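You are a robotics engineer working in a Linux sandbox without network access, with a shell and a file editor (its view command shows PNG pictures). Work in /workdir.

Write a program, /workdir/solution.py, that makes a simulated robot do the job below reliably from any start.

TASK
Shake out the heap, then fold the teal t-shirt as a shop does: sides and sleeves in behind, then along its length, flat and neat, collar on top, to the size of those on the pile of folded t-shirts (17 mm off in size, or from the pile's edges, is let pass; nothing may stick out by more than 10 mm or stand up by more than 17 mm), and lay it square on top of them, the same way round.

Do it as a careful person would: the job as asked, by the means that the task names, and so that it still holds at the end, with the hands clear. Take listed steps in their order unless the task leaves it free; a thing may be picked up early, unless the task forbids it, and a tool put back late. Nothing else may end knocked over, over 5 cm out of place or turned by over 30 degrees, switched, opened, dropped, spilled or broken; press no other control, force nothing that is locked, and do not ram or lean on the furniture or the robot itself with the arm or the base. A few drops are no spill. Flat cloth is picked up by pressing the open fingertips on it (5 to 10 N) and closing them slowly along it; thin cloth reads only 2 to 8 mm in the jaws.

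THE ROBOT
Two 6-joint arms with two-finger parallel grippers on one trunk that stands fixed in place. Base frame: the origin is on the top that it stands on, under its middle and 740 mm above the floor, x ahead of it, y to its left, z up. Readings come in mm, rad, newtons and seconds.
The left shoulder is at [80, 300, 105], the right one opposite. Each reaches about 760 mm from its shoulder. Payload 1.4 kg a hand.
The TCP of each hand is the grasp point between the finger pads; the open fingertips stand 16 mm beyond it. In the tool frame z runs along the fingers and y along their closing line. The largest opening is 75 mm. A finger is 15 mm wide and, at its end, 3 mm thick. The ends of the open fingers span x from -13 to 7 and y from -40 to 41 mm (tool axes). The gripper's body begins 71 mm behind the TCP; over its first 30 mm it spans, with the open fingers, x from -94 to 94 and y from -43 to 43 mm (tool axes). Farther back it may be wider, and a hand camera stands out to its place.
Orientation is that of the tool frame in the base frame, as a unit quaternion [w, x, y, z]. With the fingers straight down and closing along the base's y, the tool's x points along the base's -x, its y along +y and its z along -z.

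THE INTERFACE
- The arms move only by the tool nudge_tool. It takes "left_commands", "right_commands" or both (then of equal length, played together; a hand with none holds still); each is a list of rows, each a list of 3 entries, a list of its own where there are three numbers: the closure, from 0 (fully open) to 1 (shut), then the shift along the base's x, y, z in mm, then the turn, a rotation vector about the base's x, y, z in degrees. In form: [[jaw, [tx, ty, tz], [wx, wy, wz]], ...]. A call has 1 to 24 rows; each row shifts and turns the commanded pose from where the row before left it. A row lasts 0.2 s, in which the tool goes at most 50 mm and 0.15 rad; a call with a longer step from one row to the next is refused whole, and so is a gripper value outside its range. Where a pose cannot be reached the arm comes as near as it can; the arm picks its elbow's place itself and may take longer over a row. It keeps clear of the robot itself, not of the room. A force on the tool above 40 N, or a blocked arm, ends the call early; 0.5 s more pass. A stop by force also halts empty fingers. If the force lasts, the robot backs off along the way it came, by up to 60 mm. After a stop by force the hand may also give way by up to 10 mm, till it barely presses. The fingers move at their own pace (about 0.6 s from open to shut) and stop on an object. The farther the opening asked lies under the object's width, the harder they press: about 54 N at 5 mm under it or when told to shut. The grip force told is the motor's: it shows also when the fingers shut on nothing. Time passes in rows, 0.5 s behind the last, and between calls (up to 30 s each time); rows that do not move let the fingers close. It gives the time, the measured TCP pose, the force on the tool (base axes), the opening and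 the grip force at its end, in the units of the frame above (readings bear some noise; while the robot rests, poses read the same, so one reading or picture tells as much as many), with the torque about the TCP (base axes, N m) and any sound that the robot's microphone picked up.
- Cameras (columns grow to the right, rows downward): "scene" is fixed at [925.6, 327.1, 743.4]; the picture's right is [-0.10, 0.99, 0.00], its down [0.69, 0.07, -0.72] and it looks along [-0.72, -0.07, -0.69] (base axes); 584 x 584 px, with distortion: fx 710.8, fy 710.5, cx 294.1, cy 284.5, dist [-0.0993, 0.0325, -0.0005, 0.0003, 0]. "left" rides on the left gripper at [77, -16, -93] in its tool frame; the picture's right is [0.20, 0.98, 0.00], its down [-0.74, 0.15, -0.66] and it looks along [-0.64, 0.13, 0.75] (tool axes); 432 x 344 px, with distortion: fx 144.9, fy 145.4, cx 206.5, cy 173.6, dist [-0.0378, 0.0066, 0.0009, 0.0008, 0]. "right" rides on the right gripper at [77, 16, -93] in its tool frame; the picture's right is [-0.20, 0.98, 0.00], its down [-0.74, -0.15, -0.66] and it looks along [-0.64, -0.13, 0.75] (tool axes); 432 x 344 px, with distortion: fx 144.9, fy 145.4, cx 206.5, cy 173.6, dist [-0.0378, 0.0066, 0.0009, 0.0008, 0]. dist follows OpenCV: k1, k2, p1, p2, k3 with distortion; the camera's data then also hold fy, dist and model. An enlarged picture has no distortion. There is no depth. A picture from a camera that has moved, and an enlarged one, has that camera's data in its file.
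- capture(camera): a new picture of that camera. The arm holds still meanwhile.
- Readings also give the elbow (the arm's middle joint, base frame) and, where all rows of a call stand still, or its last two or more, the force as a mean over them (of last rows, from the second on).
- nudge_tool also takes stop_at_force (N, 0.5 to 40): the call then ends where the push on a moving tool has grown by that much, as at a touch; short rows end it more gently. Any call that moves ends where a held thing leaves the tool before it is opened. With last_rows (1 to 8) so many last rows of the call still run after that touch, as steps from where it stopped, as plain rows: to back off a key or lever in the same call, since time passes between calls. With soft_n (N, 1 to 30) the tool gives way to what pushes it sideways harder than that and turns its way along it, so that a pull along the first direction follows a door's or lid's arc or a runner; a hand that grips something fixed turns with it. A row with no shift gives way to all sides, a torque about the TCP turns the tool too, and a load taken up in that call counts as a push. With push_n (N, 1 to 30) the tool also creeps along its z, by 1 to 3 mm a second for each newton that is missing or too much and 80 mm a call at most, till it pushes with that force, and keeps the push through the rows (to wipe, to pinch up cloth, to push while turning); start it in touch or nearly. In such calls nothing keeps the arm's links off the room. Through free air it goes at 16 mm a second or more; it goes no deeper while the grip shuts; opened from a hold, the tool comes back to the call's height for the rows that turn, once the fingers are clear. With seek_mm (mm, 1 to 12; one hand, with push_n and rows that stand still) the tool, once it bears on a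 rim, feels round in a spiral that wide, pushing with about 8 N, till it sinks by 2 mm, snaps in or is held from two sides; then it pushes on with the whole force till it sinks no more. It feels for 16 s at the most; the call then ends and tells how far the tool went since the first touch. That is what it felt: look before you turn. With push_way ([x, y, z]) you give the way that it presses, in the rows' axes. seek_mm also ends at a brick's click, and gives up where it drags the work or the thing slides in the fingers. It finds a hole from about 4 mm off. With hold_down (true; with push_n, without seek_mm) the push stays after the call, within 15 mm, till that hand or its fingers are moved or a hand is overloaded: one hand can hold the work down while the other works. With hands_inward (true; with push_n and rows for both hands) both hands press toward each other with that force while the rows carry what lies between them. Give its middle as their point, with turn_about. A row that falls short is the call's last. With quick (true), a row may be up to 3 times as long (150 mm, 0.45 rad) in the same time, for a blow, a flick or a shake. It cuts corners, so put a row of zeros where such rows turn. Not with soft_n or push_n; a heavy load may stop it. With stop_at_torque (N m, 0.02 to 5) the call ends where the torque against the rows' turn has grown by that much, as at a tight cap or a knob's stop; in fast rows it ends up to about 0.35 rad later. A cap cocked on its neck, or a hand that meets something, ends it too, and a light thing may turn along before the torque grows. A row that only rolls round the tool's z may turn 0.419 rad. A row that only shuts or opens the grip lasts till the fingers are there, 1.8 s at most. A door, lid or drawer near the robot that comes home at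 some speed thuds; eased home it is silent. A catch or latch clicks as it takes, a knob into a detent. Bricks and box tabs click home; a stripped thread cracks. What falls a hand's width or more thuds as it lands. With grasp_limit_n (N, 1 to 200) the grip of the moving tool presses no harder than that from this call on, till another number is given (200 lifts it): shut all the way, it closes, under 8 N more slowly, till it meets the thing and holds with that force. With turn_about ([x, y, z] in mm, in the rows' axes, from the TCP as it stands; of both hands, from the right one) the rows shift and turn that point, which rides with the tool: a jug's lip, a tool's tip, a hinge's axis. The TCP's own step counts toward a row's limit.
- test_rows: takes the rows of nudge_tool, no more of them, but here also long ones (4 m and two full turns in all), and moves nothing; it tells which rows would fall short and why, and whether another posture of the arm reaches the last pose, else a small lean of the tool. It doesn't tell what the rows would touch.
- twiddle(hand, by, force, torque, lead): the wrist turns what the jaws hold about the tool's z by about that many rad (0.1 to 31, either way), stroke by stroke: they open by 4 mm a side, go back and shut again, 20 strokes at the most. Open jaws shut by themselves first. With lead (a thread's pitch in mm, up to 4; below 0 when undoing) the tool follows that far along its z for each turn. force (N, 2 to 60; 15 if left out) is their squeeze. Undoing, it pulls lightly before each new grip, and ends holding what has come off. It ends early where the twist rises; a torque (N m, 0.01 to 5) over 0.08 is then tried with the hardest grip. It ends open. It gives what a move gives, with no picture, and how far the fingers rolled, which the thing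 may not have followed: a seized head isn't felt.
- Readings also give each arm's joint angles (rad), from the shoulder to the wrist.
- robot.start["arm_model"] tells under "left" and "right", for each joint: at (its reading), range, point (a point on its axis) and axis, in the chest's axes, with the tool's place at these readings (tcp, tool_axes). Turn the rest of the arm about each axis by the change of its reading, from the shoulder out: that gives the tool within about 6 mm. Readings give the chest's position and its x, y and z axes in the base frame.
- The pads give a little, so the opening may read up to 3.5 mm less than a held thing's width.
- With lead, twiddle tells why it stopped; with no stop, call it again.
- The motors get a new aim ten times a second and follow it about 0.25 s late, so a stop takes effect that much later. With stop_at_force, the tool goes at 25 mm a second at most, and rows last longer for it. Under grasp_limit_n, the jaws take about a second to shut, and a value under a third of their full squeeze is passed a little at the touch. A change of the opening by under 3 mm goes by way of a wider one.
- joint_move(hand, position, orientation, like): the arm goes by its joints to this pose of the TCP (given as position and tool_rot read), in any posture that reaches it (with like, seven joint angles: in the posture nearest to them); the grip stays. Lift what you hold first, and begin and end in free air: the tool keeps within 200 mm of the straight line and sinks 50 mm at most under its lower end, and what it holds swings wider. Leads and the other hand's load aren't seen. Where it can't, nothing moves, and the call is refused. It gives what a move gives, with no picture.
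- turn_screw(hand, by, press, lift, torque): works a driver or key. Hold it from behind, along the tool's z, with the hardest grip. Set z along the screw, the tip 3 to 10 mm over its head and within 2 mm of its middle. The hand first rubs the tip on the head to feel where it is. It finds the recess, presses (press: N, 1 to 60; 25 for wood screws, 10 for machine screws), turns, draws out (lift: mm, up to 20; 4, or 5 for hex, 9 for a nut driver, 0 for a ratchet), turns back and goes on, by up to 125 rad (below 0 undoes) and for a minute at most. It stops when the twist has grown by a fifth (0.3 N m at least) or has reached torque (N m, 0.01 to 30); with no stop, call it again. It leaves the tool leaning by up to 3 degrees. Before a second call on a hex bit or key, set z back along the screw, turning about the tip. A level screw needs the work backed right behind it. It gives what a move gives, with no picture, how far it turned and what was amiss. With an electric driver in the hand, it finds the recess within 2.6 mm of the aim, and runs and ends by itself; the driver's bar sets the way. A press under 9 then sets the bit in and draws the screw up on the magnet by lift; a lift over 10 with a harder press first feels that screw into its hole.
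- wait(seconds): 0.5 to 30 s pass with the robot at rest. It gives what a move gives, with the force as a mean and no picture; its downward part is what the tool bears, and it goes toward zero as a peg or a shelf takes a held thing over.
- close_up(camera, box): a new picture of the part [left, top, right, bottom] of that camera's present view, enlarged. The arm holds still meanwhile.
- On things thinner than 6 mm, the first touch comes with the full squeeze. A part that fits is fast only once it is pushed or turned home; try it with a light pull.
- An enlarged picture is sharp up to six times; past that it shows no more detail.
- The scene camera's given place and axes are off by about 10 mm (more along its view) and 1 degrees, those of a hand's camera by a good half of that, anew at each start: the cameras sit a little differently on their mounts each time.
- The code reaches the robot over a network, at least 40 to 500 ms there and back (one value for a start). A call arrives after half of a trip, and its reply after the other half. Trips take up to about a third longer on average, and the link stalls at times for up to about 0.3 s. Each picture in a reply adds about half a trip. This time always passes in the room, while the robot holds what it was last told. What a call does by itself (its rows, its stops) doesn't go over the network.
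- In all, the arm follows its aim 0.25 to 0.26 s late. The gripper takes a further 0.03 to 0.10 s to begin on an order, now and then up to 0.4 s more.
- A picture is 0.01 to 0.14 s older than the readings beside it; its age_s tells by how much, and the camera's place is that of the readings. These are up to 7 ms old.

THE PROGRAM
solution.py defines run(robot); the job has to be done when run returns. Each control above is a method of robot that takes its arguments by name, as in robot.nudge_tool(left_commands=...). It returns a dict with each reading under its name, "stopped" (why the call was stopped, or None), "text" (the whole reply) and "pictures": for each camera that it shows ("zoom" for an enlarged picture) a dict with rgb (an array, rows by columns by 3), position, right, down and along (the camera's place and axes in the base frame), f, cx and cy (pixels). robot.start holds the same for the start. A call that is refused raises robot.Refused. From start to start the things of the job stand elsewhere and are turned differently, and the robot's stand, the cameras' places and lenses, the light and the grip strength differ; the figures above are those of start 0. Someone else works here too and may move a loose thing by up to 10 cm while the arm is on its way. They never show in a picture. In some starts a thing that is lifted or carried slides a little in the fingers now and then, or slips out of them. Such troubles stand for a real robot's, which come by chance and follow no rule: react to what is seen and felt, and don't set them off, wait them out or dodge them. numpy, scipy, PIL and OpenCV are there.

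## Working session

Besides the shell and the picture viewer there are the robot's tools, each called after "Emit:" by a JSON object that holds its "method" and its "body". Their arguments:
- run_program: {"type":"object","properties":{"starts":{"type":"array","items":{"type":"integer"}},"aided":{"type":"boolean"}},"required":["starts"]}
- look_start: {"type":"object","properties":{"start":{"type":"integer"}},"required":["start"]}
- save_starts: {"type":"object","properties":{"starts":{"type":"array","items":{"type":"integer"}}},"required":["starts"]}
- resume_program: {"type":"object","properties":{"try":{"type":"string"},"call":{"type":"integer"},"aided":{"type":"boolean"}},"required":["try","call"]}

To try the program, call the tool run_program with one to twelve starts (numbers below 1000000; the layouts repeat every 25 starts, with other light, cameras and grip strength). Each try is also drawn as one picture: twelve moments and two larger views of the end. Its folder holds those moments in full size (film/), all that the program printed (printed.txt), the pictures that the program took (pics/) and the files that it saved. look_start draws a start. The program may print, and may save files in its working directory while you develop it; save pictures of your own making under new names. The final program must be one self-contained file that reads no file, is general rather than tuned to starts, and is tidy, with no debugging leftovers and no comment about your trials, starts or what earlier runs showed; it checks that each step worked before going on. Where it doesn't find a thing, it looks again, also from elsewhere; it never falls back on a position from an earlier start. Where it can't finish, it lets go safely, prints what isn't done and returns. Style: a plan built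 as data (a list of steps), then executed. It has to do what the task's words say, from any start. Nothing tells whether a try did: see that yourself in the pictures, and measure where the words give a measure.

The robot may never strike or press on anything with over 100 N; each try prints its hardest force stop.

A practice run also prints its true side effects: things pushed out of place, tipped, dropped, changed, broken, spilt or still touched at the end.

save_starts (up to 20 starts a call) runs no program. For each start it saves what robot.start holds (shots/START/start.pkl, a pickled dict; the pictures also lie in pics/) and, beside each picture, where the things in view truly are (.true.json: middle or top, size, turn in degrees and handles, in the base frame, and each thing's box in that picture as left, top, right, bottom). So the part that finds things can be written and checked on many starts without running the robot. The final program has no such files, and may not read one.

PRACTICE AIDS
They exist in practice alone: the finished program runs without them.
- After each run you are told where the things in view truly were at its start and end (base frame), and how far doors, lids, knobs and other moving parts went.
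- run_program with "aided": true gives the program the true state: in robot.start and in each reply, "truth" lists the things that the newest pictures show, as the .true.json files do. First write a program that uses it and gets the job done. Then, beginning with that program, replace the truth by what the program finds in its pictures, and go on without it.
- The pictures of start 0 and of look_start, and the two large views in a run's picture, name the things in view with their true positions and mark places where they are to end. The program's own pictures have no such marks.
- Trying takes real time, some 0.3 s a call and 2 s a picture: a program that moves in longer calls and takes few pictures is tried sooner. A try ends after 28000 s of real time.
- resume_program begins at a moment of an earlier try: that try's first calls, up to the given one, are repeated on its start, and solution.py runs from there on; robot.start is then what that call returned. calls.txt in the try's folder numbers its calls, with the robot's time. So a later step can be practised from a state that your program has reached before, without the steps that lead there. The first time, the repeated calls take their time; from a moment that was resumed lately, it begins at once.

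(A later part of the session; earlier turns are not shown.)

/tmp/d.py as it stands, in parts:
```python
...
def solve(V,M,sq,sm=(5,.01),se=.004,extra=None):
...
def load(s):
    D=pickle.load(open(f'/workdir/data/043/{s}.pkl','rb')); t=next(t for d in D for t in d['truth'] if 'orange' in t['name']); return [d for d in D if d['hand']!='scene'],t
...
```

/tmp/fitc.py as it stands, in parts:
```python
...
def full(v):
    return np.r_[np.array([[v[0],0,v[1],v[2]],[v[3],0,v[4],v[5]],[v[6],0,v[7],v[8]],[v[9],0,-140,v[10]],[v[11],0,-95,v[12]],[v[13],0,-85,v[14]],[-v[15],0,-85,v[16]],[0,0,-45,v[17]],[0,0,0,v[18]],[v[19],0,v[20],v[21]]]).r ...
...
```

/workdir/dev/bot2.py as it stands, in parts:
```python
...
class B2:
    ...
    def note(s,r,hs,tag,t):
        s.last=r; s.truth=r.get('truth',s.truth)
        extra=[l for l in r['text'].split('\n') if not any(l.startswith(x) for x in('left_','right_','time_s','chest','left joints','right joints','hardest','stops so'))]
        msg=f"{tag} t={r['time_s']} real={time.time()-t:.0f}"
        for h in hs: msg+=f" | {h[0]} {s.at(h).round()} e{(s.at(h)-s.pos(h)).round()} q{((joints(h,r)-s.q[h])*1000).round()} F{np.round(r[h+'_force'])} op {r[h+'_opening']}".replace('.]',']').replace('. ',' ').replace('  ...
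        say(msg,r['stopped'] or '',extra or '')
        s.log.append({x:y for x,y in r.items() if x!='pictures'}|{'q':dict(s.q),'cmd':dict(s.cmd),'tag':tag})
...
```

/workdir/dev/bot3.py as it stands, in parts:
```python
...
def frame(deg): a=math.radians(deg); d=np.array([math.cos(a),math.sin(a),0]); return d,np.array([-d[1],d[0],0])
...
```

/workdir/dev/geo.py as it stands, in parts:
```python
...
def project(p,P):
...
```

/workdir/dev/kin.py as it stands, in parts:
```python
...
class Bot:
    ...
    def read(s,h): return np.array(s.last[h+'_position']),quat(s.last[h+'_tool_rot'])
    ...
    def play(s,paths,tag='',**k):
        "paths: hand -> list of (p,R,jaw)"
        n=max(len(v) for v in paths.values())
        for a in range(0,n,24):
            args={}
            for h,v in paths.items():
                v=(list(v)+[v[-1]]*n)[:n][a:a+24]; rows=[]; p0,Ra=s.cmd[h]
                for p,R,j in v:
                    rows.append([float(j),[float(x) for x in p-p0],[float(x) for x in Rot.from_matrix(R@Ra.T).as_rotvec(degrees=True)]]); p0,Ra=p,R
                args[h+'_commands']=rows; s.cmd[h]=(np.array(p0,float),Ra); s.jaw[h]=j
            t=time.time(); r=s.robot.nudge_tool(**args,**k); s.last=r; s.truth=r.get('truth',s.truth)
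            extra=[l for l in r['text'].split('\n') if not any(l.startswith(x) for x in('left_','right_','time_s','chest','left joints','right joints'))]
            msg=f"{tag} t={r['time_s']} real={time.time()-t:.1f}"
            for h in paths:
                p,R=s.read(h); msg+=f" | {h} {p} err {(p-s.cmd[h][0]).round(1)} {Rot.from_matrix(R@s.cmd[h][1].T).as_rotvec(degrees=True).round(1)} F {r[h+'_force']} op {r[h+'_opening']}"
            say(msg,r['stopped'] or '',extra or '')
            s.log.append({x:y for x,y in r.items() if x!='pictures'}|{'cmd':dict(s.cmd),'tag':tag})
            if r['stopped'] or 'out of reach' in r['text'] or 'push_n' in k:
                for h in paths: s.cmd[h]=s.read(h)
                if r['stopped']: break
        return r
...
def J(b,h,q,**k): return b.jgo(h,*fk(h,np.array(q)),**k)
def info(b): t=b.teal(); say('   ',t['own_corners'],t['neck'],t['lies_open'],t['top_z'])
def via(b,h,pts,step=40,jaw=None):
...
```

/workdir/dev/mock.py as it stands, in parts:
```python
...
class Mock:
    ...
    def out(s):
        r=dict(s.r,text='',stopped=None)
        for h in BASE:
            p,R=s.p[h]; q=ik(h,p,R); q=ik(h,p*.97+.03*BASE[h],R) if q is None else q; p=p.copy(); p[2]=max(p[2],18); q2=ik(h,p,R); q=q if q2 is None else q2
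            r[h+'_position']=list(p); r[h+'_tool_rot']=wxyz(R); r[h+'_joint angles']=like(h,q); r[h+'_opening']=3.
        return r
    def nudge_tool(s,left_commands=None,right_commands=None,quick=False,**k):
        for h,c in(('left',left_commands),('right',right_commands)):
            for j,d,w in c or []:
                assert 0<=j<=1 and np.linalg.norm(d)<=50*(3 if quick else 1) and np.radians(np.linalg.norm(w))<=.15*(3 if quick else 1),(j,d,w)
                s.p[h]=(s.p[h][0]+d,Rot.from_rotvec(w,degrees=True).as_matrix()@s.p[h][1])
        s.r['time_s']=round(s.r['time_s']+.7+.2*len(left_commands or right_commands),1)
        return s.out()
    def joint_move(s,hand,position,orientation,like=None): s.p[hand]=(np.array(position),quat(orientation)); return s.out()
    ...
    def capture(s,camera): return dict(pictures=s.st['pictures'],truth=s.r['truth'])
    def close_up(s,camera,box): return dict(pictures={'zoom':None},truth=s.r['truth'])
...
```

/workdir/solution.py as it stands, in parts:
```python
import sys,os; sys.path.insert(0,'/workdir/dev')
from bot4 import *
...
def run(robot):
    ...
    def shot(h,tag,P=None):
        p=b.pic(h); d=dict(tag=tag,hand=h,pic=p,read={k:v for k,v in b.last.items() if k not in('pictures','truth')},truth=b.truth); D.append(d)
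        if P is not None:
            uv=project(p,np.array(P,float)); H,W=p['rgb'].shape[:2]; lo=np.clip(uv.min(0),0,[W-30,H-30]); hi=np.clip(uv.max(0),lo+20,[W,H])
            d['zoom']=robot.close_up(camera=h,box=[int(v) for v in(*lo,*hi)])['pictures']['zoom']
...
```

```bash
mkdir -p /workdir/dev/src; cd /workdir/dev/src; python - <<'E'
import pickle,numpy as np
D=pickle.load(open('/workdir/data/043/10.pkl','rb')); d=D[0]
for k in('pic','zoom'): print({a:(np.round(b,3) if a not in('rgb','model') else None) for a,b in d[k].items()})
print(d['read']['text'])
E
cat > a_model.py <<'E'
import itertools
import math

import cv2
import numpy as np
from scipy.spatial.transform import Rotation

HANDS = ('left', 'right')
UP = np.array([0.0, 0.0, 1.0])


class Trouble(Exception):
    """A step went wrong. The hands let go, and the plan goes on from what the cameras show."""


def heading(angle):
    """Level unit vector at an angle in degrees."""
    return np.array([math.cos(math.radians(angle)), math.sin(math.radians(angle)), 0.0])


def bearing(v):
    return math.degrees(math.atan2(v[1], v[0]))


def wrap(angle, turn=360):
    return (angle + turn / 2) % turn - turn / 2


def level(point, z=0.0):
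    return np.array([point[0], point[1], z], float)


def turned(axis, angle):
    return Rotation.from_rotvec(axis * angle, degrees=True).as_matrix()


class Frame:
    """A place and a direction on the table. Called with (ahead, left, up), it gives a point of the base frame."""

    def __init__(self, origin, angle):
        self.origin, self.angle = level(origin), angle
        self.ahead, self.left = heading(angle), heading(angle + 90)

    def __call__(self, ahead, left=0.0, up=0.0):
        return self.origin + self.ahead * ahead + self.left * left + UP * up

    def place(self, points):
        return self.origin[:2] + np.asarray(points) @ np.array([self.ahead[:2], self.left[:2]])

    def local(self, points):
        return (np.asarray(points)[..., :2] - self.origin[:2]) @ np.array([self.ahead[:2], self.left[:2]]).T


# ------------------------------------------------------------------ the arms' geometry (mm, rad)

BASE = {'left': np.array([60.0, 300.0, 105.0]), 'right': np.array([60.0, -300.0, 105.0])}
MIRROR = {'left': -1, 'right': 1}
UPPER_ARM, FOREARM, WRIST, ELBOW_OFFSET = 264.0, 252.25, 74.0, 0.2403
TCP = np.array([44.5, 0.0, 166.0])      # from the wrist's hub, in tool axes
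TIP = np.array([-1.0, 0.0, 16.0])       # middle between the fingertips, from the TCP
LOW = np.array([-2.58, -0.75, 0.45, -1.536, -1.535, -2.059])
HIGH = np.array([2.58, 2.059, 3.054, 1.536, 1.535, 2.059])
HAND_BALLS = np.array(                  # x, y, z from the TCP and radius: body, camera and open fingers
    [[-45, 0, -150, 36], [-45, 0, -110, 36], [-72, 0, -84, 30], [-15, 0, -80, 28], [-25, 0, -42, 22], [0, 0, -5, 20],
     [15, 6, -112, 14], [48, 11, -108, 14], [80, 16, -103, 22]]
    + [[x, side * y, z, radius] for side in (-1, 1)
       for x, y, z, radius in ([-68, 52, -76, 28], [-15, 54, -76, 28], [-25, 48, -42, 22], [-6, 40, -8, 15])], float)
RADII = np.r_[55, 55, 55, 66, 30, 30, 30, 30, 30, 40, 50, 42, 44, HAND_BALLS[:, 3]]
ROOM = 20                               # kept between the arms
POST_RADIUS = 60                        # of the post at the origin, with some room


def attitude(yaw, tilt=0.0):
    """Tool axes for pinching up a ridge that runs along yaw, with the fingers tilted toward it."""
    return Rotation.from_euler('ZY', [yaw, -tilt], degrees=True).as_matrix() @ np.diag([-1.0, 1.0, -1.0])


def ridge_of(axes):
    return bearing(np.cross(axes[:, 1], UP))


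def chain(hand, q):
    """TCP, tool axes and the centres of the balls that cover the arm, for joints of any leading shape."""
    a, b, c, d, e, f = np.moveaxis(np.asarray(q, float)[..., None], -2, 0)
    out = np.concatenate([np.cos(a), np.sin(a), 0 * a], -1)
    side = np.concatenate([-np.sin(a), np.cos(a), 0 * a], -1)

    def way(angle):
        return out * np.sin(angle) + UP * np.cos(angle)

    def between(start, end, shares):
        return start[..., None, :] + (end - start)[..., None, :] * shares[:, None]

    shoulder = BASE[hand] + 20 * out
    elbow = shoulder + UPPER_ARM * way(b)
    wrist = elbow + FOREARM * way(b + c - ELBOW_OFFSET)
    x, z = way(b + c + d + math.pi / 2), way(b + c + d)
    hub = wrist + WRIST * z
    motors = np.stack([wrist + 12 * z, hub, hub - 62 * x], -2)
    y, z = side * np.cos(e) + z * np.sin(e), z * np.cos(e) - side * np.sin(e)
    x, y = x * np.cos(f) + y * np.sin(f), y * np.cos(f) - x * np.sin(f)
    axes = np.stack([x, y, z], -1)
    tcp = hub + axes @ TCP
    balls = [between(shoulder, elbow, np.arange(2, 6) / 5), between(elbow, wrist, np.arange(1, 7) / 6), motors,
             tcp[..., None, :] + (HAND_BALLS[:, :3] * [1, MIRROR[hand], 1]) @ np.swapaxes(axes, -1, -2)]
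    return tcp, axes, np.concatenate(balls, -2)


def fingertips(hand, q):
    tcp, axes, _ = chain(hand, q)
    return tcp + axes @ TIP


def gaps(first, second):
    """For each ball of one arm, the room to the other arm."""
    distance = np.linalg.norm(first[..., :, None, :] - second[..., None, :, :], axis=-1)
    return (distance - RADII[:, None] - RADII).min(-1)


def firmness(yaw, lean, tilt, swing):
    """Weights on turns about a ridge along yaw, about the closing line and about the vertical."""
    return np.array([lean * heading(yaw), tilt * heading(yaw + 90), swing * UP])


def settle(joints, goals, inertia):
    """Joints that best meet the goals, from the given ones on, and the cost that is left.

    A goal is (fingertip point, tool axes, firmness). Hands without a goal stay and are kept clear of."""
    moved = [hand for hand in HANDS if hand in goals]
    before = np.concatenate([joints[hand] for hand in moved])
    parked = {hand: chain(hand, joints[hand])[2] for hand in joints if hand not in goals}
    low, high = np.tile(LOW, len(moved)) + 0.1, np.tile(HIGH, len(moved)) - 0.1

    def misfit(x):
        parts, balls = [inertia * (x - before), 400 * (x - np.clip(x, low, high))], dict(parked)
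        for i, hand in enumerate(moved):
            point, wanted, weights = goals[hand]
            tcp, axes, balls[hand] = chain(hand, x[:, 6 * i:6 * i + 6])
            turn = Rotation.from_matrix(axes @ wanted.T).as_rotvec()
            underside = (balls[hand][..., 2] - RADII)[:, RADII > 25]
            from_post = np.linalg.norm(balls[hand][..., :2], axis=-1) - RADII
            parts += [2 * (tcp + axes @ TIP - point), turn @ weights.T,
                      0.5 * np.maximum(0, min(point[2], 45) + 15 - underside), np.maximum(0, POST_RADIUS - from_post)]
        if len(balls) == 2:
            parts.append(np.maximum(0, ROOM - gaps(balls['left'], balls['right'])))
        return np.concatenate(parts, 1)

    x, unit = before.copy(), np.eye(len(before))
    for _ in range(40):
        errors = misfit(np.vstack([x, x + 1e-5 * unit]))
        slope = (errors[1:] - errors[0]).T / 1e-5
        steps = [-np.linalg.solve(slope.T @ slope + damping * unit, slope.T @ errors[0])
                 for damping in (1, 30, 1e3, 3e4, 1e6)]
        trials = x + np.array([step * 0.4 / max(np.abs(step).max(), 0.4) for step in steps] + [0 * x])
        costs = (misfit(trials) ** 2).sum(1)
        x = trials[costs.argmin()]
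        if costs[-1] - costs.min() < 0.002 + 0.001 * costs.min():
            break
    return dict(joints, **{hand: x[6 * i:6 * i + 6] for i, hand in enumerate(moved)}), costs.min()


def stance(joints, grips, swing):
    """Joints with level fingertips over each grip (point, ridge yaw, tilt), and their cost."""
    joints, goals = dict(joints), {}
    for hand, (point, yaw, tilt) in grips.items():
        toward = point - BASE[hand]
        far = np.clip((np.hypot(*toward[:2]) - 200) / 450, 0, 1)
        roll = math.radians(np.clip(wrap(bearing(toward) - yaw), -105, 105))
        joints[hand] = np.array([math.radians(bearing(toward)), 1.2 * far, 2.2 - 1.5 * far, 0.9 - 0.4 * far, 0, roll])
        goals[hand] = (point + 20 * UP, attitude(yaw, tilt), firmness(yaw, 200, 8, swing))
    joints, cost = settle(joints, goals, 0.1)
    return shifted(joints, {hand: goals[hand][0] for hand in goals}), cost


def shifted(joints, points):
    """The same attitudes with the fingertips at other points, the closing lines level."""
    goals = {}
    for hand, point in points.items():
        axes = chain(hand, joints[hand])[1]
        yaw = ridge_of(axes)
        tilt = math.degrees(math.atan2(axes[:, 2] @ heading(yaw), -axes[2, 2]))
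        goals[hand] = (point, attitude(yaw, tilt), firmness(yaw, 200, 30, 60))
    return settle(joints, goals, 1)[0]


def route(joints, ways, step, leans=None, turn=0.0):
    """Joints that take the fingertips through the ways' points, in steps of that length, and their mean cost.

    Two hands turn with the line between them, one hand by `turn` degrees. At each point the fingers lean
    by `leans` degrees to the left of that line (from the right hand to the left one), if they can."""
    hands = list(ways)
    points = {hand: np.array([fingertips(hand, joints[hand]), *ways[hand]]) for hand in hands}
    start = {hand: chain(hand, joints[hand])[1] for hand in hands}
    legs = np.max([np.linalg.norm(np.diff(points[hand], axis=0), axis=1) for hand in hands], 0)
    marks = np.r_[0, np.cumsum(legs + 1e-6)]
    stops = np.linspace(0, marks[-1], math.ceil(marks[-1] / step) + 1)
    track = {hand: np.stack([np.interp(stops, marks, column) for column in points[hand].T], 1) for hand in hands}
    if len(hands) == 2:
        across = track['left'] - track['right']
        line = np.degrees(np.unwrap(np.arctan2(across[:, 1], across[:, 0])))
    else:
        line = ridge_of(start[hands[0]]) + turn * stops / stops[-1]
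    lean = {}
    for hand in hands:
        fingers = start[hand][:, 2]
        now = math.degrees(math.atan2(fingers @ heading(line[0] + 90), -fingers[2]))
        lean[hand] = np.interp(stops, marks, np.r_[now, leans or np.zeros(len(legs))]) - now
    stages, total = [], 0.0
    for i in range(1, len(stops)):
        goals = {hand: (track[hand][i], turned(heading(line[i]), lean[hand][i]) @ turned(UP, line[i] - line[0]) @ start[hand],
                        firmness(line[i], 8, 20, 20)) for hand in hands}
        joints, cost = settle(joints, goals, 4)
        stages.append({hand: joints[hand] for hand in hands})
        total += cost
    return stages, total / len(stages)


def best_stance(joints, grips, ways, swing=30):
    """Of the ways to stand over the grips (point, ridge yaw), the one that best suits what follows, and its cost."""
    options = {}
    for hand, (point, yaw) in grips.items():
        tried = [(stance({}, {hand: (point, yaw + flip, tilt)}, swing)[1], yaw + flip, tilt)
                 for flip in (0, 180) for tilt in (-15, 5, 35)]
        options[hand] = [(point, yaw, tilt) for cost, yaw, tilt in tried if cost < min(tried)[0] + 90]
    found = []
    for choice in itertools.product(*options.values()):
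        posture, cost = stance(joints, dict(zip(grips, choice)), swing)
        if all(max(np.abs(posture[hand] - other[hand]).max() for hand in grips) > 0.15 for other, _ in found):
            found.append((posture, cost + route(posture, ways, 90)[1]))
    return min(found, key=lambda option: option[1])
E
cat > b_arms.py <<'E'
# ------------------------------------------------------------------ moving the arms

STIFFNESS = np.array([80, 80, 80, 10, 10, 10.0])                 # N m per rad
FRICTION = np.array([0.006, 0.015, 0.017, 0.021, 0.010, 0.016])  # rad by which a joint trails its command
SAG = np.array([0, -0.002, 0.005, 0, 0, 0])
SHUT, HALF_OPEN, WIDE_OPEN = 1.0, 0.5, 0.0
EMPTY = 0.7                                                      # mm that shut fingers read with no cloth in them


def lookout(hand, yaw):
    """High, folded posture in which the hand's camera looks down on the table."""
    return np.array([yaw, -0.24, 1.12, 1.44, -0.2 * MIRROR[hand], 1.95 * MIRROR[hand]])


def pressing(hand, q, force):
    """What the soft joints must be told beyond q for the fingertips to press straight down with that force."""
    heights = fingertips(hand, np.vstack([q, q + 1e-5 * np.eye(6)]))[:, 2]
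    return -force * (heights[1:] - heights[0]) / 1e-2 / STIFFNESS


class Arms:
    """Both arms, driven by their joints through the rows of nudge_tool."""

    def __init__(self, robot):
        self.robot, self.reply = robot, robot.start
        self.offset = {hand: np.zeros(6) for hand in HANDS}      # true joints less read joints
        self.joints = {hand: self.measured(hand) for hand in HANDS}
        self.command = dict(self.joints)
        self.trend = {hand: np.zeros(6) for hand in HANDS}       # the way in which each joint last moved
        self.jaw = dict.fromkeys(HANDS, WIDE_OPEN)

    def measured(self, hand):
        a, sign = self.reply[hand + '_joint angles'], MIRROR[hand]
        return np.array([sign * a[0], a[1], a[3], a[4], sign * (a[5] - math.pi / 2), sign * a[6]]) + self.offset[hand]

    def tip(self, hand):
        return fingertips(hand, self.joints[hand])

    def opening(self, hand):
        return self.reply[hand + '_opening']

    def holds(self, hand):
        return self.jaw[hand] == SHUT and self.opening(hand) > EMPTY

    def anchor(self):
        """Make the commanded poses known, since rows only tell changes."""
        for hand in HANDS:
            q, sign = np.clip(self.command[hand], LOW + 0.03, HIGH - 0.03), MIRROR[hand]
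            tcp, axes, _ = chain(hand, q)
            like = [sign * q[0], q[1], 0.0, q[2], q[3], sign * q[4] + math.pi / 2, sign * q[5]]
            try:
                self.reply = self.robot.joint_move(
                    hand=hand, position=tcp.tolist(), like=[float(angle) for angle in like],
                    orientation=np.roll(Rotation.from_matrix(axes).as_quat(), 1).tolist())
                self.command[hand] = q
            except self.robot.Refused:
                continue

    def play(self, stages, jaw=None, force=0.0, quick=False):
        """Go through the stages ({hand: joints}). Jaw and downward force are one value, or one for each stage."""
        hands, rows = list(stages[0]), []
        was = {hand: self.measured(hand) for hand in hands}
        last = {hand: self.command[hand] for hand in hands}
        for stage, closure, push in zip(stages, np.broadcast_to(jaw, len(stages)), np.broadcast_to(force, len(stages))):
            aim = {}
            for hand, q in stage.items():
                if q is not self.joints[hand]:
                    self.trend[hand] = np.clip(self.trend[hand] + (q - was[hand]) / 0.006, -1, 1)
                self.joints[hand] = was[hand] = q
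                self.jaw[hand] = self.jaw[hand] if closure is None else float(closure)
                aim[hand] = np.clip(q - self.offset[hand] + FRICTION * self.trend[hand] - SAG + pressing(hand, q, push),
                                    LOW + 0.01, HIGH - 0.01)
            rows += self.split(last, aim, 3 if quick else 1)
            last = aim
        for first in range(0, len(rows), 24):
            self.send(rows[first:first + 24], quick)

    def split(self, last, aim, pace):
        """Rows ({hand: (joints, row)}) from one command to the next, none too long."""
        for count in itertools.count(1):
            steps, longest = {}, 0.0
            for hand in aim:
                q = np.linspace(last[hand], aim[hand], count + 1)
                tcp, axes, _ = chain(hand, q)
                shifts = np.diff(tcp, axis=0)
                turns = Rotation.from_matrix(axes[1:] @ np.swapaxes(axes[:-1], 1, 2)).as_rotvec()
                longest = max(longest, np.linalg.norm(shifts, axis=1).max() / 49, np.linalg.norm(turns, axis=1).max() / 0.147)
                steps[hand] = [(at, [self.jaw[hand], shift.tolist(), np.degrees(turn).tolist()])
                               for at, shift, turn in zip(q[1:], shifts, turns)]
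            if longest <= pace:
                return [{hand: steps[hand][i] for hand in aim} for i in range(count)]

    def send(self, rows, quick):
        commands = {hand + '_commands': [row[hand][1] for row in rows] for hand in rows[0]}
        try:
            self.reply = self.robot.nudge_tool(**commands, quick=quick)
        except self.robot.Refused as refusal:
            self.joints = {hand: self.measured(hand) for hand in HANDS}
            raise Trouble(f'a move was refused: {refusal}') from None
        self.command.update({hand: rows[-1][hand][0] for hand in rows[0]})
        trace_move(self, rows)  #dev
        if self.reply['stopped'] or 'commanded pose is now' in self.reply['text']:
            for hand in rows[0]:
                self.joints[hand] = self.measured(hand)
                self.command[hand] = self.joints[hand] - self.offset[hand]
            raise Trouble(self.reply['stopped'] or 'an arm fell short')

    def grip(self, hands, jaw):
        self.play([{hand: self.joints[hand] for hand in hands}], jaw)

    def carry(self, ways, step=20, leans=None, turn=0.0, quick=False):
        """Take the fingertips through the ways' points, `step` mm to a row."""
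        self.play(route(self.joints, ways, step, leans, turn)[0], quick=quick)

    def travel(self, goals, jaw=None):
        """Take empty hands to other postures: directly or folded up, at once or in turn, whichever is clear."""
        def folded(q):
            return np.array([q[0], -0.2, 1.25, 1.35, 0.0, q[5]])

        options, count = {}, 15
        for hand in HANDS:
            start, end = self.joints[hand], goals.get(hand)
            vias = [[], [folded(end)], [folded(start)], [folded(start), folded(end)]] if hand in goals else [[]]
            options[hand] = []
            for via in vias:
                corners = np.array([start, *via, goals.get(hand, start)])
                marks = np.r_[0, np.cumsum(np.abs(np.diff(corners, axis=0)).max(1) + 1e-6)]
                path = np.stack([np.interp(np.linspace(0, marks[-1], count), marks, column) for column in corners.T], 1)
                balls = chain(hand, path)[2]
                clear = (balls[..., 2] - RADII).min(1)
                from_post = (np.linalg.norm(balls[..., :2], axis=-1) - RADII).min()
                risk = max(0, min(clear[0], clear[-1], 130) - 5 - clear.min()) + max(0, POST_RADIUS - 10 - from_post)
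                options[hand].append((path, balls, marks[-1], 0.2 * risk))
        along, wait, done = np.arange(count), np.zeros(count, int), np.full(count, count - 1)
        timings = [(along, along), (np.r_[along, done], np.r_[wait, along]), (np.r_[wait, along], np.r_[along, done])]
        ranked = []
        for left, right, (i, j) in itertools.product(options['left'], options['right'], timings):
            room = gaps(left[1][i], right[1][j]).min(1)
            length = max(left[2], right[2]) if len(i) == count else left[2] + right[2]
            ranked.append((length + left[3] + right[3] + 0.2 * max(0, min(40, room[0], room[-1]) - room.min()),
                           {'left': left[0][i], 'right': right[0][j]}))
        paths = min(ranked, key=lambda option: option[0])[1]
        self.play([{hand: paths[hand][i] for hand in goals} for i in range(1, len(paths['left']))], jaw)

    def press(self, posture, points, force):
        """From just above, set the fingertips on the points and press, without pushing sideways."""
        stages = []
        for height in (20, 12, 6, 1, -2):
            lowest = {hand: point + UP * (height + 7 * abs(chain(hand, posture[hand])[1][2, 0])) for hand, point in points.items()}
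            posture = shifted(posture, lowest)
            stages.append({hand: posture[hand] for hand in points})
        self.play(stages + stages[-1:] * 2, force=np.array([0, 0, 0, 0, 0.2, 0.6, 1]) * force)

    def shut(self, hands, force, rows):
        """Close the pressing fingers slowly along the cloth."""
        self.play([{hand: self.joints[hand] for hand in hands}] * rows,
                  np.linspace(self.jaw[hands[0]], SHUT, rows + 1)[1:], force * np.linspace(1.05, 0.8, rows))
        self.play([{hand: self.joints[hand] for hand in hands}], SHUT, force * 0.8)

    def release(self, hands, wipes=None, jaw=HALF_OPEN):
        """Open, stroke the pinched ridge flat by the wipes, if any, and rise."""
        self.grip(hands, jaw)
        start = {hand: (self.tip(hand), chain(hand, self.joints[hand])[1]) for hand in hands}
        strokes = [(share, 0) for share in (0.25, 0.5, 0.75, 1)] if wipes else []
        joints, stages = self.joints, []
        for share, rise in strokes + [(1, 20), (1, 45), (1, 80)]:
            goals = {hand: (tip + UP * rise + (share * wipes[hand] if wipes else 0), axes, 8 * np.eye(3))
                     for hand, (tip, axes) in start.items()}
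            joints = settle(joints, goals, 2)[0]
            stages.append({hand: joints[hand] for hand in hands})
        self.play(stages)
E
cat > c_eyes.py <<'E'
# ------------------------------------------------------------------ seeing

CELL = 2.0                              # mm to a cell of the table's map; its columns run along x, its rows along y
MAP_CORNER = np.array([-100.0, -700.0])
MAP = MAP_CORNER + CELL * np.stack(np.meshgrid(np.arange(480), np.arange(700)), -1)
FINGER_APEX = np.array([5.5, 0.0, 16.0])                 # the point of the shut fingers, as their camera sees it
SPREADS = np.r_[np.radians([0.8, 0.8, 0.8, 2, 2, 2]), [3.5] * 3, [0.01] * 3]   # of joint offsets and camera mounts


def to_cells(points):
    return (np.asarray(points)[..., :2] - MAP_CORNER) / CELL


def filled(outline):
    cells = np.round(to_cells(outline) * 16).astype(np.int32)
    return cv2.fillPoly(np.zeros(MAP.shape[:2], np.uint8), [cells], 1, shift=4) > 0


def grown(mask, by):
    """The mask, grown by so many mm, or shrunk if that is below zero."""
    return depth_in(~mask) <= by if by > 0 else depth_in(mask) > -by


def depth_in(mask):
    """How many mm each cell lies inside the mask."""
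    return cv2.distanceTransform(mask.astype(np.uint8), cv2.DIST_L2, 5) * CELL


def outline_of(mask):
    """Outline of the mask's largest piece, in mm."""
    pieces = cv2.findContours(mask.astype(np.uint8), cv2.RETR_EXTERNAL, cv2.CHAIN_APPROX_NONE)[0]
    return MAP_CORNER + CELL * max(pieces, key=cv2.contourArea)[:, 0]


class View:
    """A picture of a hand's camera, with the joints as they read and the camera's place on the tool."""

    def __init__(self, hand, picture, joints, opening):
        self.hand, self.rgb, self.joints, self.opening = hand, picture['rgb'], joints, opening
        self.lens = np.array([[picture['f'], 0, picture['cx']], [0, picture.get('fy', picture['f']), picture['cy']], [0, 0, 1]])
        self.distortion = np.array(picture.get('dist', np.zeros(5)), float)
        tcp, axes, _ = chain(hand, joints)
        self.mount = axes.T @ (np.array(picture['position']) - tcp)
        self.aim = axes.T @ np.array([picture['right'], picture['down'], picture['along']]).T
        self.position, self.axes = self.pose(np.zeros(12))

    def pose(self, errors):
        """The camera's place and axes, given the joints' offsets and the errors of its mount."""
        tcp, axes, _ = chain(self.hand, self.joints + errors[:6])
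        return tcp + axes @ (self.mount + errors[6:9]), axes @ self.aim @ Rotation.from_rotvec(errors[9:]).as_matrix()

    def rays(self, pixels):
        flat = cv2.undistortPoints(np.array(pixels, float).reshape(-1, 1, 2), self.lens, self.distortion)[:, 0]
        rays = np.c_[flat, np.ones(len(flat))]
        return rays / np.linalg.norm(rays, axis=1, keepdims=True)

    def hidden(self, x, y):
        """Whether the gripper hides these directions."""
        return (y > -0.18) & (np.abs(x) < self.opening / 250 + np.minimum(0.72, 0.28 + 0.9 * y))

    def pixels(self, points):
        """Where points show in the picture, and whether they do."""
        local = (points - self.position) @ self.axes
        x, y = (np.clip(local[..., i] / np.maximum(local[..., 2], 1e-3), -2, 2) for i in (0, 1))
        k1, k2, p1, p2, _ = self.distortion
        square = x * x + y * y
        scale = 1 + k1 * square + k2 * square ** 2
        bent = np.stack([x * scale + 2 * p1 * x * y + p2 * (square + 2 * x * x),
                         y * scale + 2 * p2 * x * y + p1 * (square + 2 * y * y)], -1)
        pixels = bent * np.diag(self.lens)[:2] + self.lens[:2, 2]
        inside = (pixels > 1).all(-1) & (pixels < np.array(self.rgb.shape[1::-1]) - 2).all(-1)
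        return pixels.astype(np.float32), inside & ~self.hidden(x, y)

    def from_above(self, height):
        """The picture laid on the map at that height, and the cells that it shows."""
        pixels, seen = self.pixels(np.dstack([MAP, np.full(MAP.shape[:2], float(height))]))
        return cv2.remap(self.rgb.astype(np.float32), pixels, None, cv2.INTER_LINEAR), seen


def matching_rays(views):
    """Rays (view, other view, ray, other ray) to the features that two views share."""
    sift, features, found = cv2.SIFT_create(contrastThreshold=0.012), [], []
    for view in views:
        points, marks = sift.detectAndCompute(cv2.cvtColor(view.rgb, cv2.COLOR_RGB2GRAY), None)
        rays = view.rays([point.pt for point in points])
        free = ~view.hidden(rays[:, 0] / rays[:, 2], rays[:, 1] / rays[:, 2])
        features.append((rays[free], marks[free]))
    for i, j in itertools.combinations(range(len(views)), 2):
        for best, second in cv2.BFMatcher().knnMatch(features[i][1], features[j][1], k=2):
            first, other = features[i][0][best.queryIdx], features[j][0][best.trainIdx]
            if best.distance < 0.8 * second.distance and np.linalg.norm(first - other) > 0.04:
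                found.append((i, j, first, other))
    return [np.array(column) for column in zip(*found)]


def apex_ray(views):
    """Ray to the point of the shut fingers: the dark wedge that stays in place through all the views."""
    view = views[0]
    tcp, axes, _ = chain(view.hand, view.joints)
    column, row = np.round(view.pixels(tcp + axes @ FINGER_APEX)[0]).astype(int)
    brightest = np.max([each.rgb.mean(2) for each in views], 0).astype(np.float32)
    down, across = np.mgrid[-8:17, -12:13]
    wedge = np.clip(np.maximum(np.abs(across) - 1.8 - 0.33 * down, -down) + 0.5, 0, 1).astype(np.float32)
    scores = cv2.matchTemplate(brightest[row - 22:row + 31, column - 26:column + 27], wedge, cv2.TM_CCOEFF_NORMED)
    peak = cv2.minMaxLoc(cv2.resize(scores, None, fx=5, fy=5, interpolation=cv2.INTER_CUBIC))[3]
    return view.rays([(np.array(peak) - 2) / 5 + [column - 14, row - 14]])[0]


def calibrated(views):
    """For each hand, the errors of its joints and its camera's mount with which the views agree best."""
    first, second, rays, other_rays = matching_rays(views)
    shut = {hand: [view for view in views if view.hand == hand and view.opening < 5] for hand in HANDS}
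    apex = {hand: apex_ray(shut[hand]) for hand in HANDS}

    def misfit(x):
        errors = dict(zip(HANDS, x[:24].reshape(2, 12) * SPREADS))
        places, axes = (np.array(part) for part in zip(*(view.pose(errors[view.hand]) for view in views)))
        axes = axes @ Rotation.from_rotvec(x[24:].reshape(-1, 3) * 0.003).as_matrix()
        base = places[second] - places[first]
        base /= np.linalg.norm(base, axis=1, keepdims=True) + 1
        a, b = np.einsum('nij,nj->ni', axes[first], rays), np.einsum('nij,nj->ni', axes[second], other_rays)
        across, other_across = np.cross(base, a), np.cross(base, b)
        parts = [(across * b).sum(1) / np.sqrt((across ** 2 + other_across ** 2).sum(1) + 1e-3)]
        for hand in HANDS:
            view, error = shut[hand][0], errors[hand]
            ray = view.aim @ Rotation.from_rotvec(error[9:]).apply(apex[hand])
            parts.append(np.cross(ray, FINGER_APEX - view.mount - error[6:9]))
        return np.concatenate(parts)

    x = np.zeros(24 + 3 * len(views))
    unit = np.eye(len(x))
    for tolerance in np.repeat([0.05, 0.02, 0.008, 0.004, 0.002], 3):
        errors = misfit(x)
        slope = np.stack([(misfit(x + 1e-3 * step) - errors) / 1e-3 for step in unit], 1)
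        weights = (tolerance / (tolerance ** 2 + errors ** 2)) ** 2
        weights[-6:] = 1
        x -= np.linalg.solve(slope.T @ (slope * weights[:, None]) + unit, slope.T @ (weights * errors) + x)
    trace('calibration', len(rays), (np.abs(errors) < 0.003).sum(), np.round(x[:24], 1), np.abs(x[24:]).max().round(1))  #dev
    return dict(zip(HANDS, x[:24].reshape(2, 12) * SPREADS))


class Eyes:
    """The cameras on the hands."""

    def __init__(self, arms):
        self.arms, self.robot = arms, arms.robot
        self.errors = {hand: np.zeros(12) for hand in HANDS}

    def view(self, hand, picture):
        view = View(hand, picture, self.arms.measured(hand) - self.arms.offset[hand], self.arms.opening(hand))
        view.position, view.axes = view.pose(self.errors[hand])
        return view

    def look(self, hand):
        return self.view(hand, self.robot.capture(camera=hand)['pictures'][hand])

    def look_closely(self, view, points):
        """An enlarged picture of the part of a view that holds the points."""
        pixels, size = view.pixels(points)[0], np.array(view.rgb.shape[1::-1])
        low = np.clip(pixels.min(0), 0, size - 40)
        high = np.clip(pixels.max(0), low + 39, size)
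        reply = self.robot.close_up(camera=view.hand, box=[int(edge) for edge in (*low, *high)])
        return self.view(view.hand, reply['pictures']['zoom'])

    def calibrate(self):
        """Look around from several postures and work out how the joints and the cameras are off. Gives the views."""
        arms = self.arms
        views = [self.view(hand, self.robot.start['pictures'][hand]) for hand in HANDS]
        arms.anchor()
        for yaws in ((-0.65, -0.25), (-0.2, 0.2), (0.25, 0.65)):
            arms.travel({hand: lookout(hand, yaw) for hand, yaw in zip(HANDS, yaws)}, SHUT)
            views += [self.look(hand) for hand in HANDS]
        working = {hand: (np.array([330.0, -130.0 * MIRROR[hand], 150.0]), 25 * MIRROR[hand], 10) for hand in HANDS}
        arms.travel(stance(arms.joints, working, 30)[0])
        views += [self.look(hand) for hand in HANDS]
        self.errors = calibrated(views)
        for hand in HANDS:
            arms.offset[hand] = self.errors[hand][:6]
            arms.joints[hand] = arms.joints[hand] + arms.offset[hand]
        for view in views:
            view.position, view.axes = view.pose(self.errors[view.hand])
        return views
E
cat > ../hooks.py <<'E'
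import time as _time, pickle as _pickle, os as _os, inspect as _inspect
np.set_printoptions(linewidth=220, suppress=True)
_T=[_time.time()]; _LOG=[]; _N=[0]
def trace(*a):
    with open('log.txt','a') as f: print(*a,file=f)
def _f(v): return ','.join(str(int(round(x))) for x in v)
def trace_move(arms,rows):
    r=arms.reply; who=[f.function for f in _inspect.stack(0)[3:5]]; now=_time.time()
    extra=[l for l in r['text'].split('\n') if l and not any(l.startswith(x) for x in('left_','right_','time_s','chest','left joints','right joints','hardest','stops so','stopped'))]
    msg=f"  {who[1]}.{who[0]} t={r['time_s']} r{now-_T[0]:.0f}"; _T[0]=now
    for h in rows[0]:
        p=fingertips(h,arms.measured(h)); msg+=f" | {h[0]} {_f(p)} e {_f(p-fingertips(h,rows[-1][h][0]+arms.offset[h]) if np.abs(rows[-1][h][0]+arms.offset[h]-arms.joints[h]).max()>.3 else p-arms.tip(h))} F {_f(r[h+'_force'])} op {r[h+'_opening']}"
    if len(rows[0])==2: msg+=f" gap {gaps(*[chain(h,arms.measured(h))[2] for h in HANDS]).min():.0f}"
    trace(msg,r['stopped'] or '',extra or '')
def describe(Q,hands=HANDS):
    out=[]
    for h in hands:
        R=chain(h,Q[h])[1]; y=ridge_of(R); out.append(f"{h[0]} yaw {y:.0f} tilt {math.degrees(math.atan2(R[:,2]@heading(y),-R[2,2])):.0f} lean {math.degrees(math.asin(R[2,1])):.0f}")
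    return out
def keep(name,**things):
    _N[0]+=1; _pickle.dump(things,open(f'k{_N[0]:03d}_{name}.pkl','wb'))
def truth_of(robot,camera='scene'):
    r=robot.capture(camera=camera); return next((t for t in r.get('truth') or [] if 'teal' in t['name']),None)
def scene_zoom(robot,points):
    import sys; sys.path.insert(0,'/workdir/dev'); from geo import project
    d=_pickle.load(open('/workdir/shots/%d/start.pkl'%int(_os.getcwd().split('start')[-1]),'rb'))['pictures']['scene']; uv=project(d,np.array(points,float)); H,W=d['rgb'].shape[:2]; lo=np.clip(uv.min(0),0,[W-60,H-60]); hi=np.clip(uv.max(0),lo+50,[W,H])
    r=robot.close_up(camera='scene',box=[int(v) for v in(*lo,*hi)]); t=next((t for t in r.get('truth') or [] if 'teal' in t['name']),None)
    if t: trace('    ',str([t['own_corners'],t['neck'],t['corners']]).replace('.0','').replace(' ',''),t['lies_open'],t['top_z'])
E
cat > ../build.py <<'E'
# build.py [final] [extra files]: concatenates src/*.py into solution.py
import sys,glob
final='final' in sys.argv; extra=[a for a in sys.argv[1:] if a!='final']
parts=[open(f).read() for f in sorted(glob.glob('/workdir/dev/src/*.py'))]
if final: text='\n\n'.join(''.join(l for l in p.splitlines(True) if not l.rstrip().endswith('#dev')) for p in parts)
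else: text='\n\n'.join([parts[0],open('/workdir/dev/hooks.py').read()]+parts[1:]+[open(f).read() for f in extra])
open('/workdir/solution.py','w').write(text); open('/workdir/dev/built.py','w').write(text)
E
```

```text
{'position': array([328. , 208.6, 507.3]), 'right': array([-0.621, -0.613, -0.489]), 'down': array([-0.734,  0.674,  0.087]), 'along': array([ 0.276,  0.413, -0.868]), 'f': np.float64(144.9), 'cx': np.float64(206.5), 'cy': np.float64(173.6), 'fy': np.float64(145.4), 'dist': array([-0.038,  0.007,  0.001,  0.001,  0.   ]), 'model': None, 'age_s': np.float64(0.036), 'rgb': None}
{'position': array([328.1, 208.7, 507.5]), 'right': array([-0.62 , -0.614, -0.489]), 'down': array([-0.734,  0.673,  0.086]), 'along': array([ 0.276,  0.412, -0.868]), 'f': np.float64(203.7), 'cx': np.float64(95.9), 'cy': np.float64(227.8), 'age_s': np.float64(0.049), 'rgb': None}
time_s: 9.4
left_position: [362.7, 257.7, 400.6]
left_tool_rot: [-0.15, 0.768, -0.516, 0.349]
left_force: [0.0, -0.8, -1.6]
left_moment: [0.08, -0.01, 0.03]
left_opening: 0.0
left_gripper_force: 37.6
left_joint angles: [-0.105, -0.209, 0.0, 1.152, 1.442, 1.368, 1.936]
left_elbow: [25.9, 295.6, 363.2]
right_position: [325.3, -298.1, 457.0]
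right_tool_rot: [0.243, 0.768, 0.439, 0.398]
right_force: [-0.6, 0.0, -2.0]
right_moment: [-0.05, -0.04, -0.01]
right_opening: 0.1
right_gripper_force: 37.7
right_joint angles: [-0.274, -0.319, 0.0, 1.065, 1.44, 1.37, 1.932]
right_elbow: [-1.0, -285.1, 358.5]
left joints allow a turn about the tool's z of: [0.524, 0.0]
right joints allow a turn about the tool's z of: [0.0, -0.524]
chest position: [0.1, -0.3, 105.0]
chest axes: [[1.0, 0.0, 0.0], [0.0, 1.0, 0.0], [0.0, 0.0, 1.0]]
```

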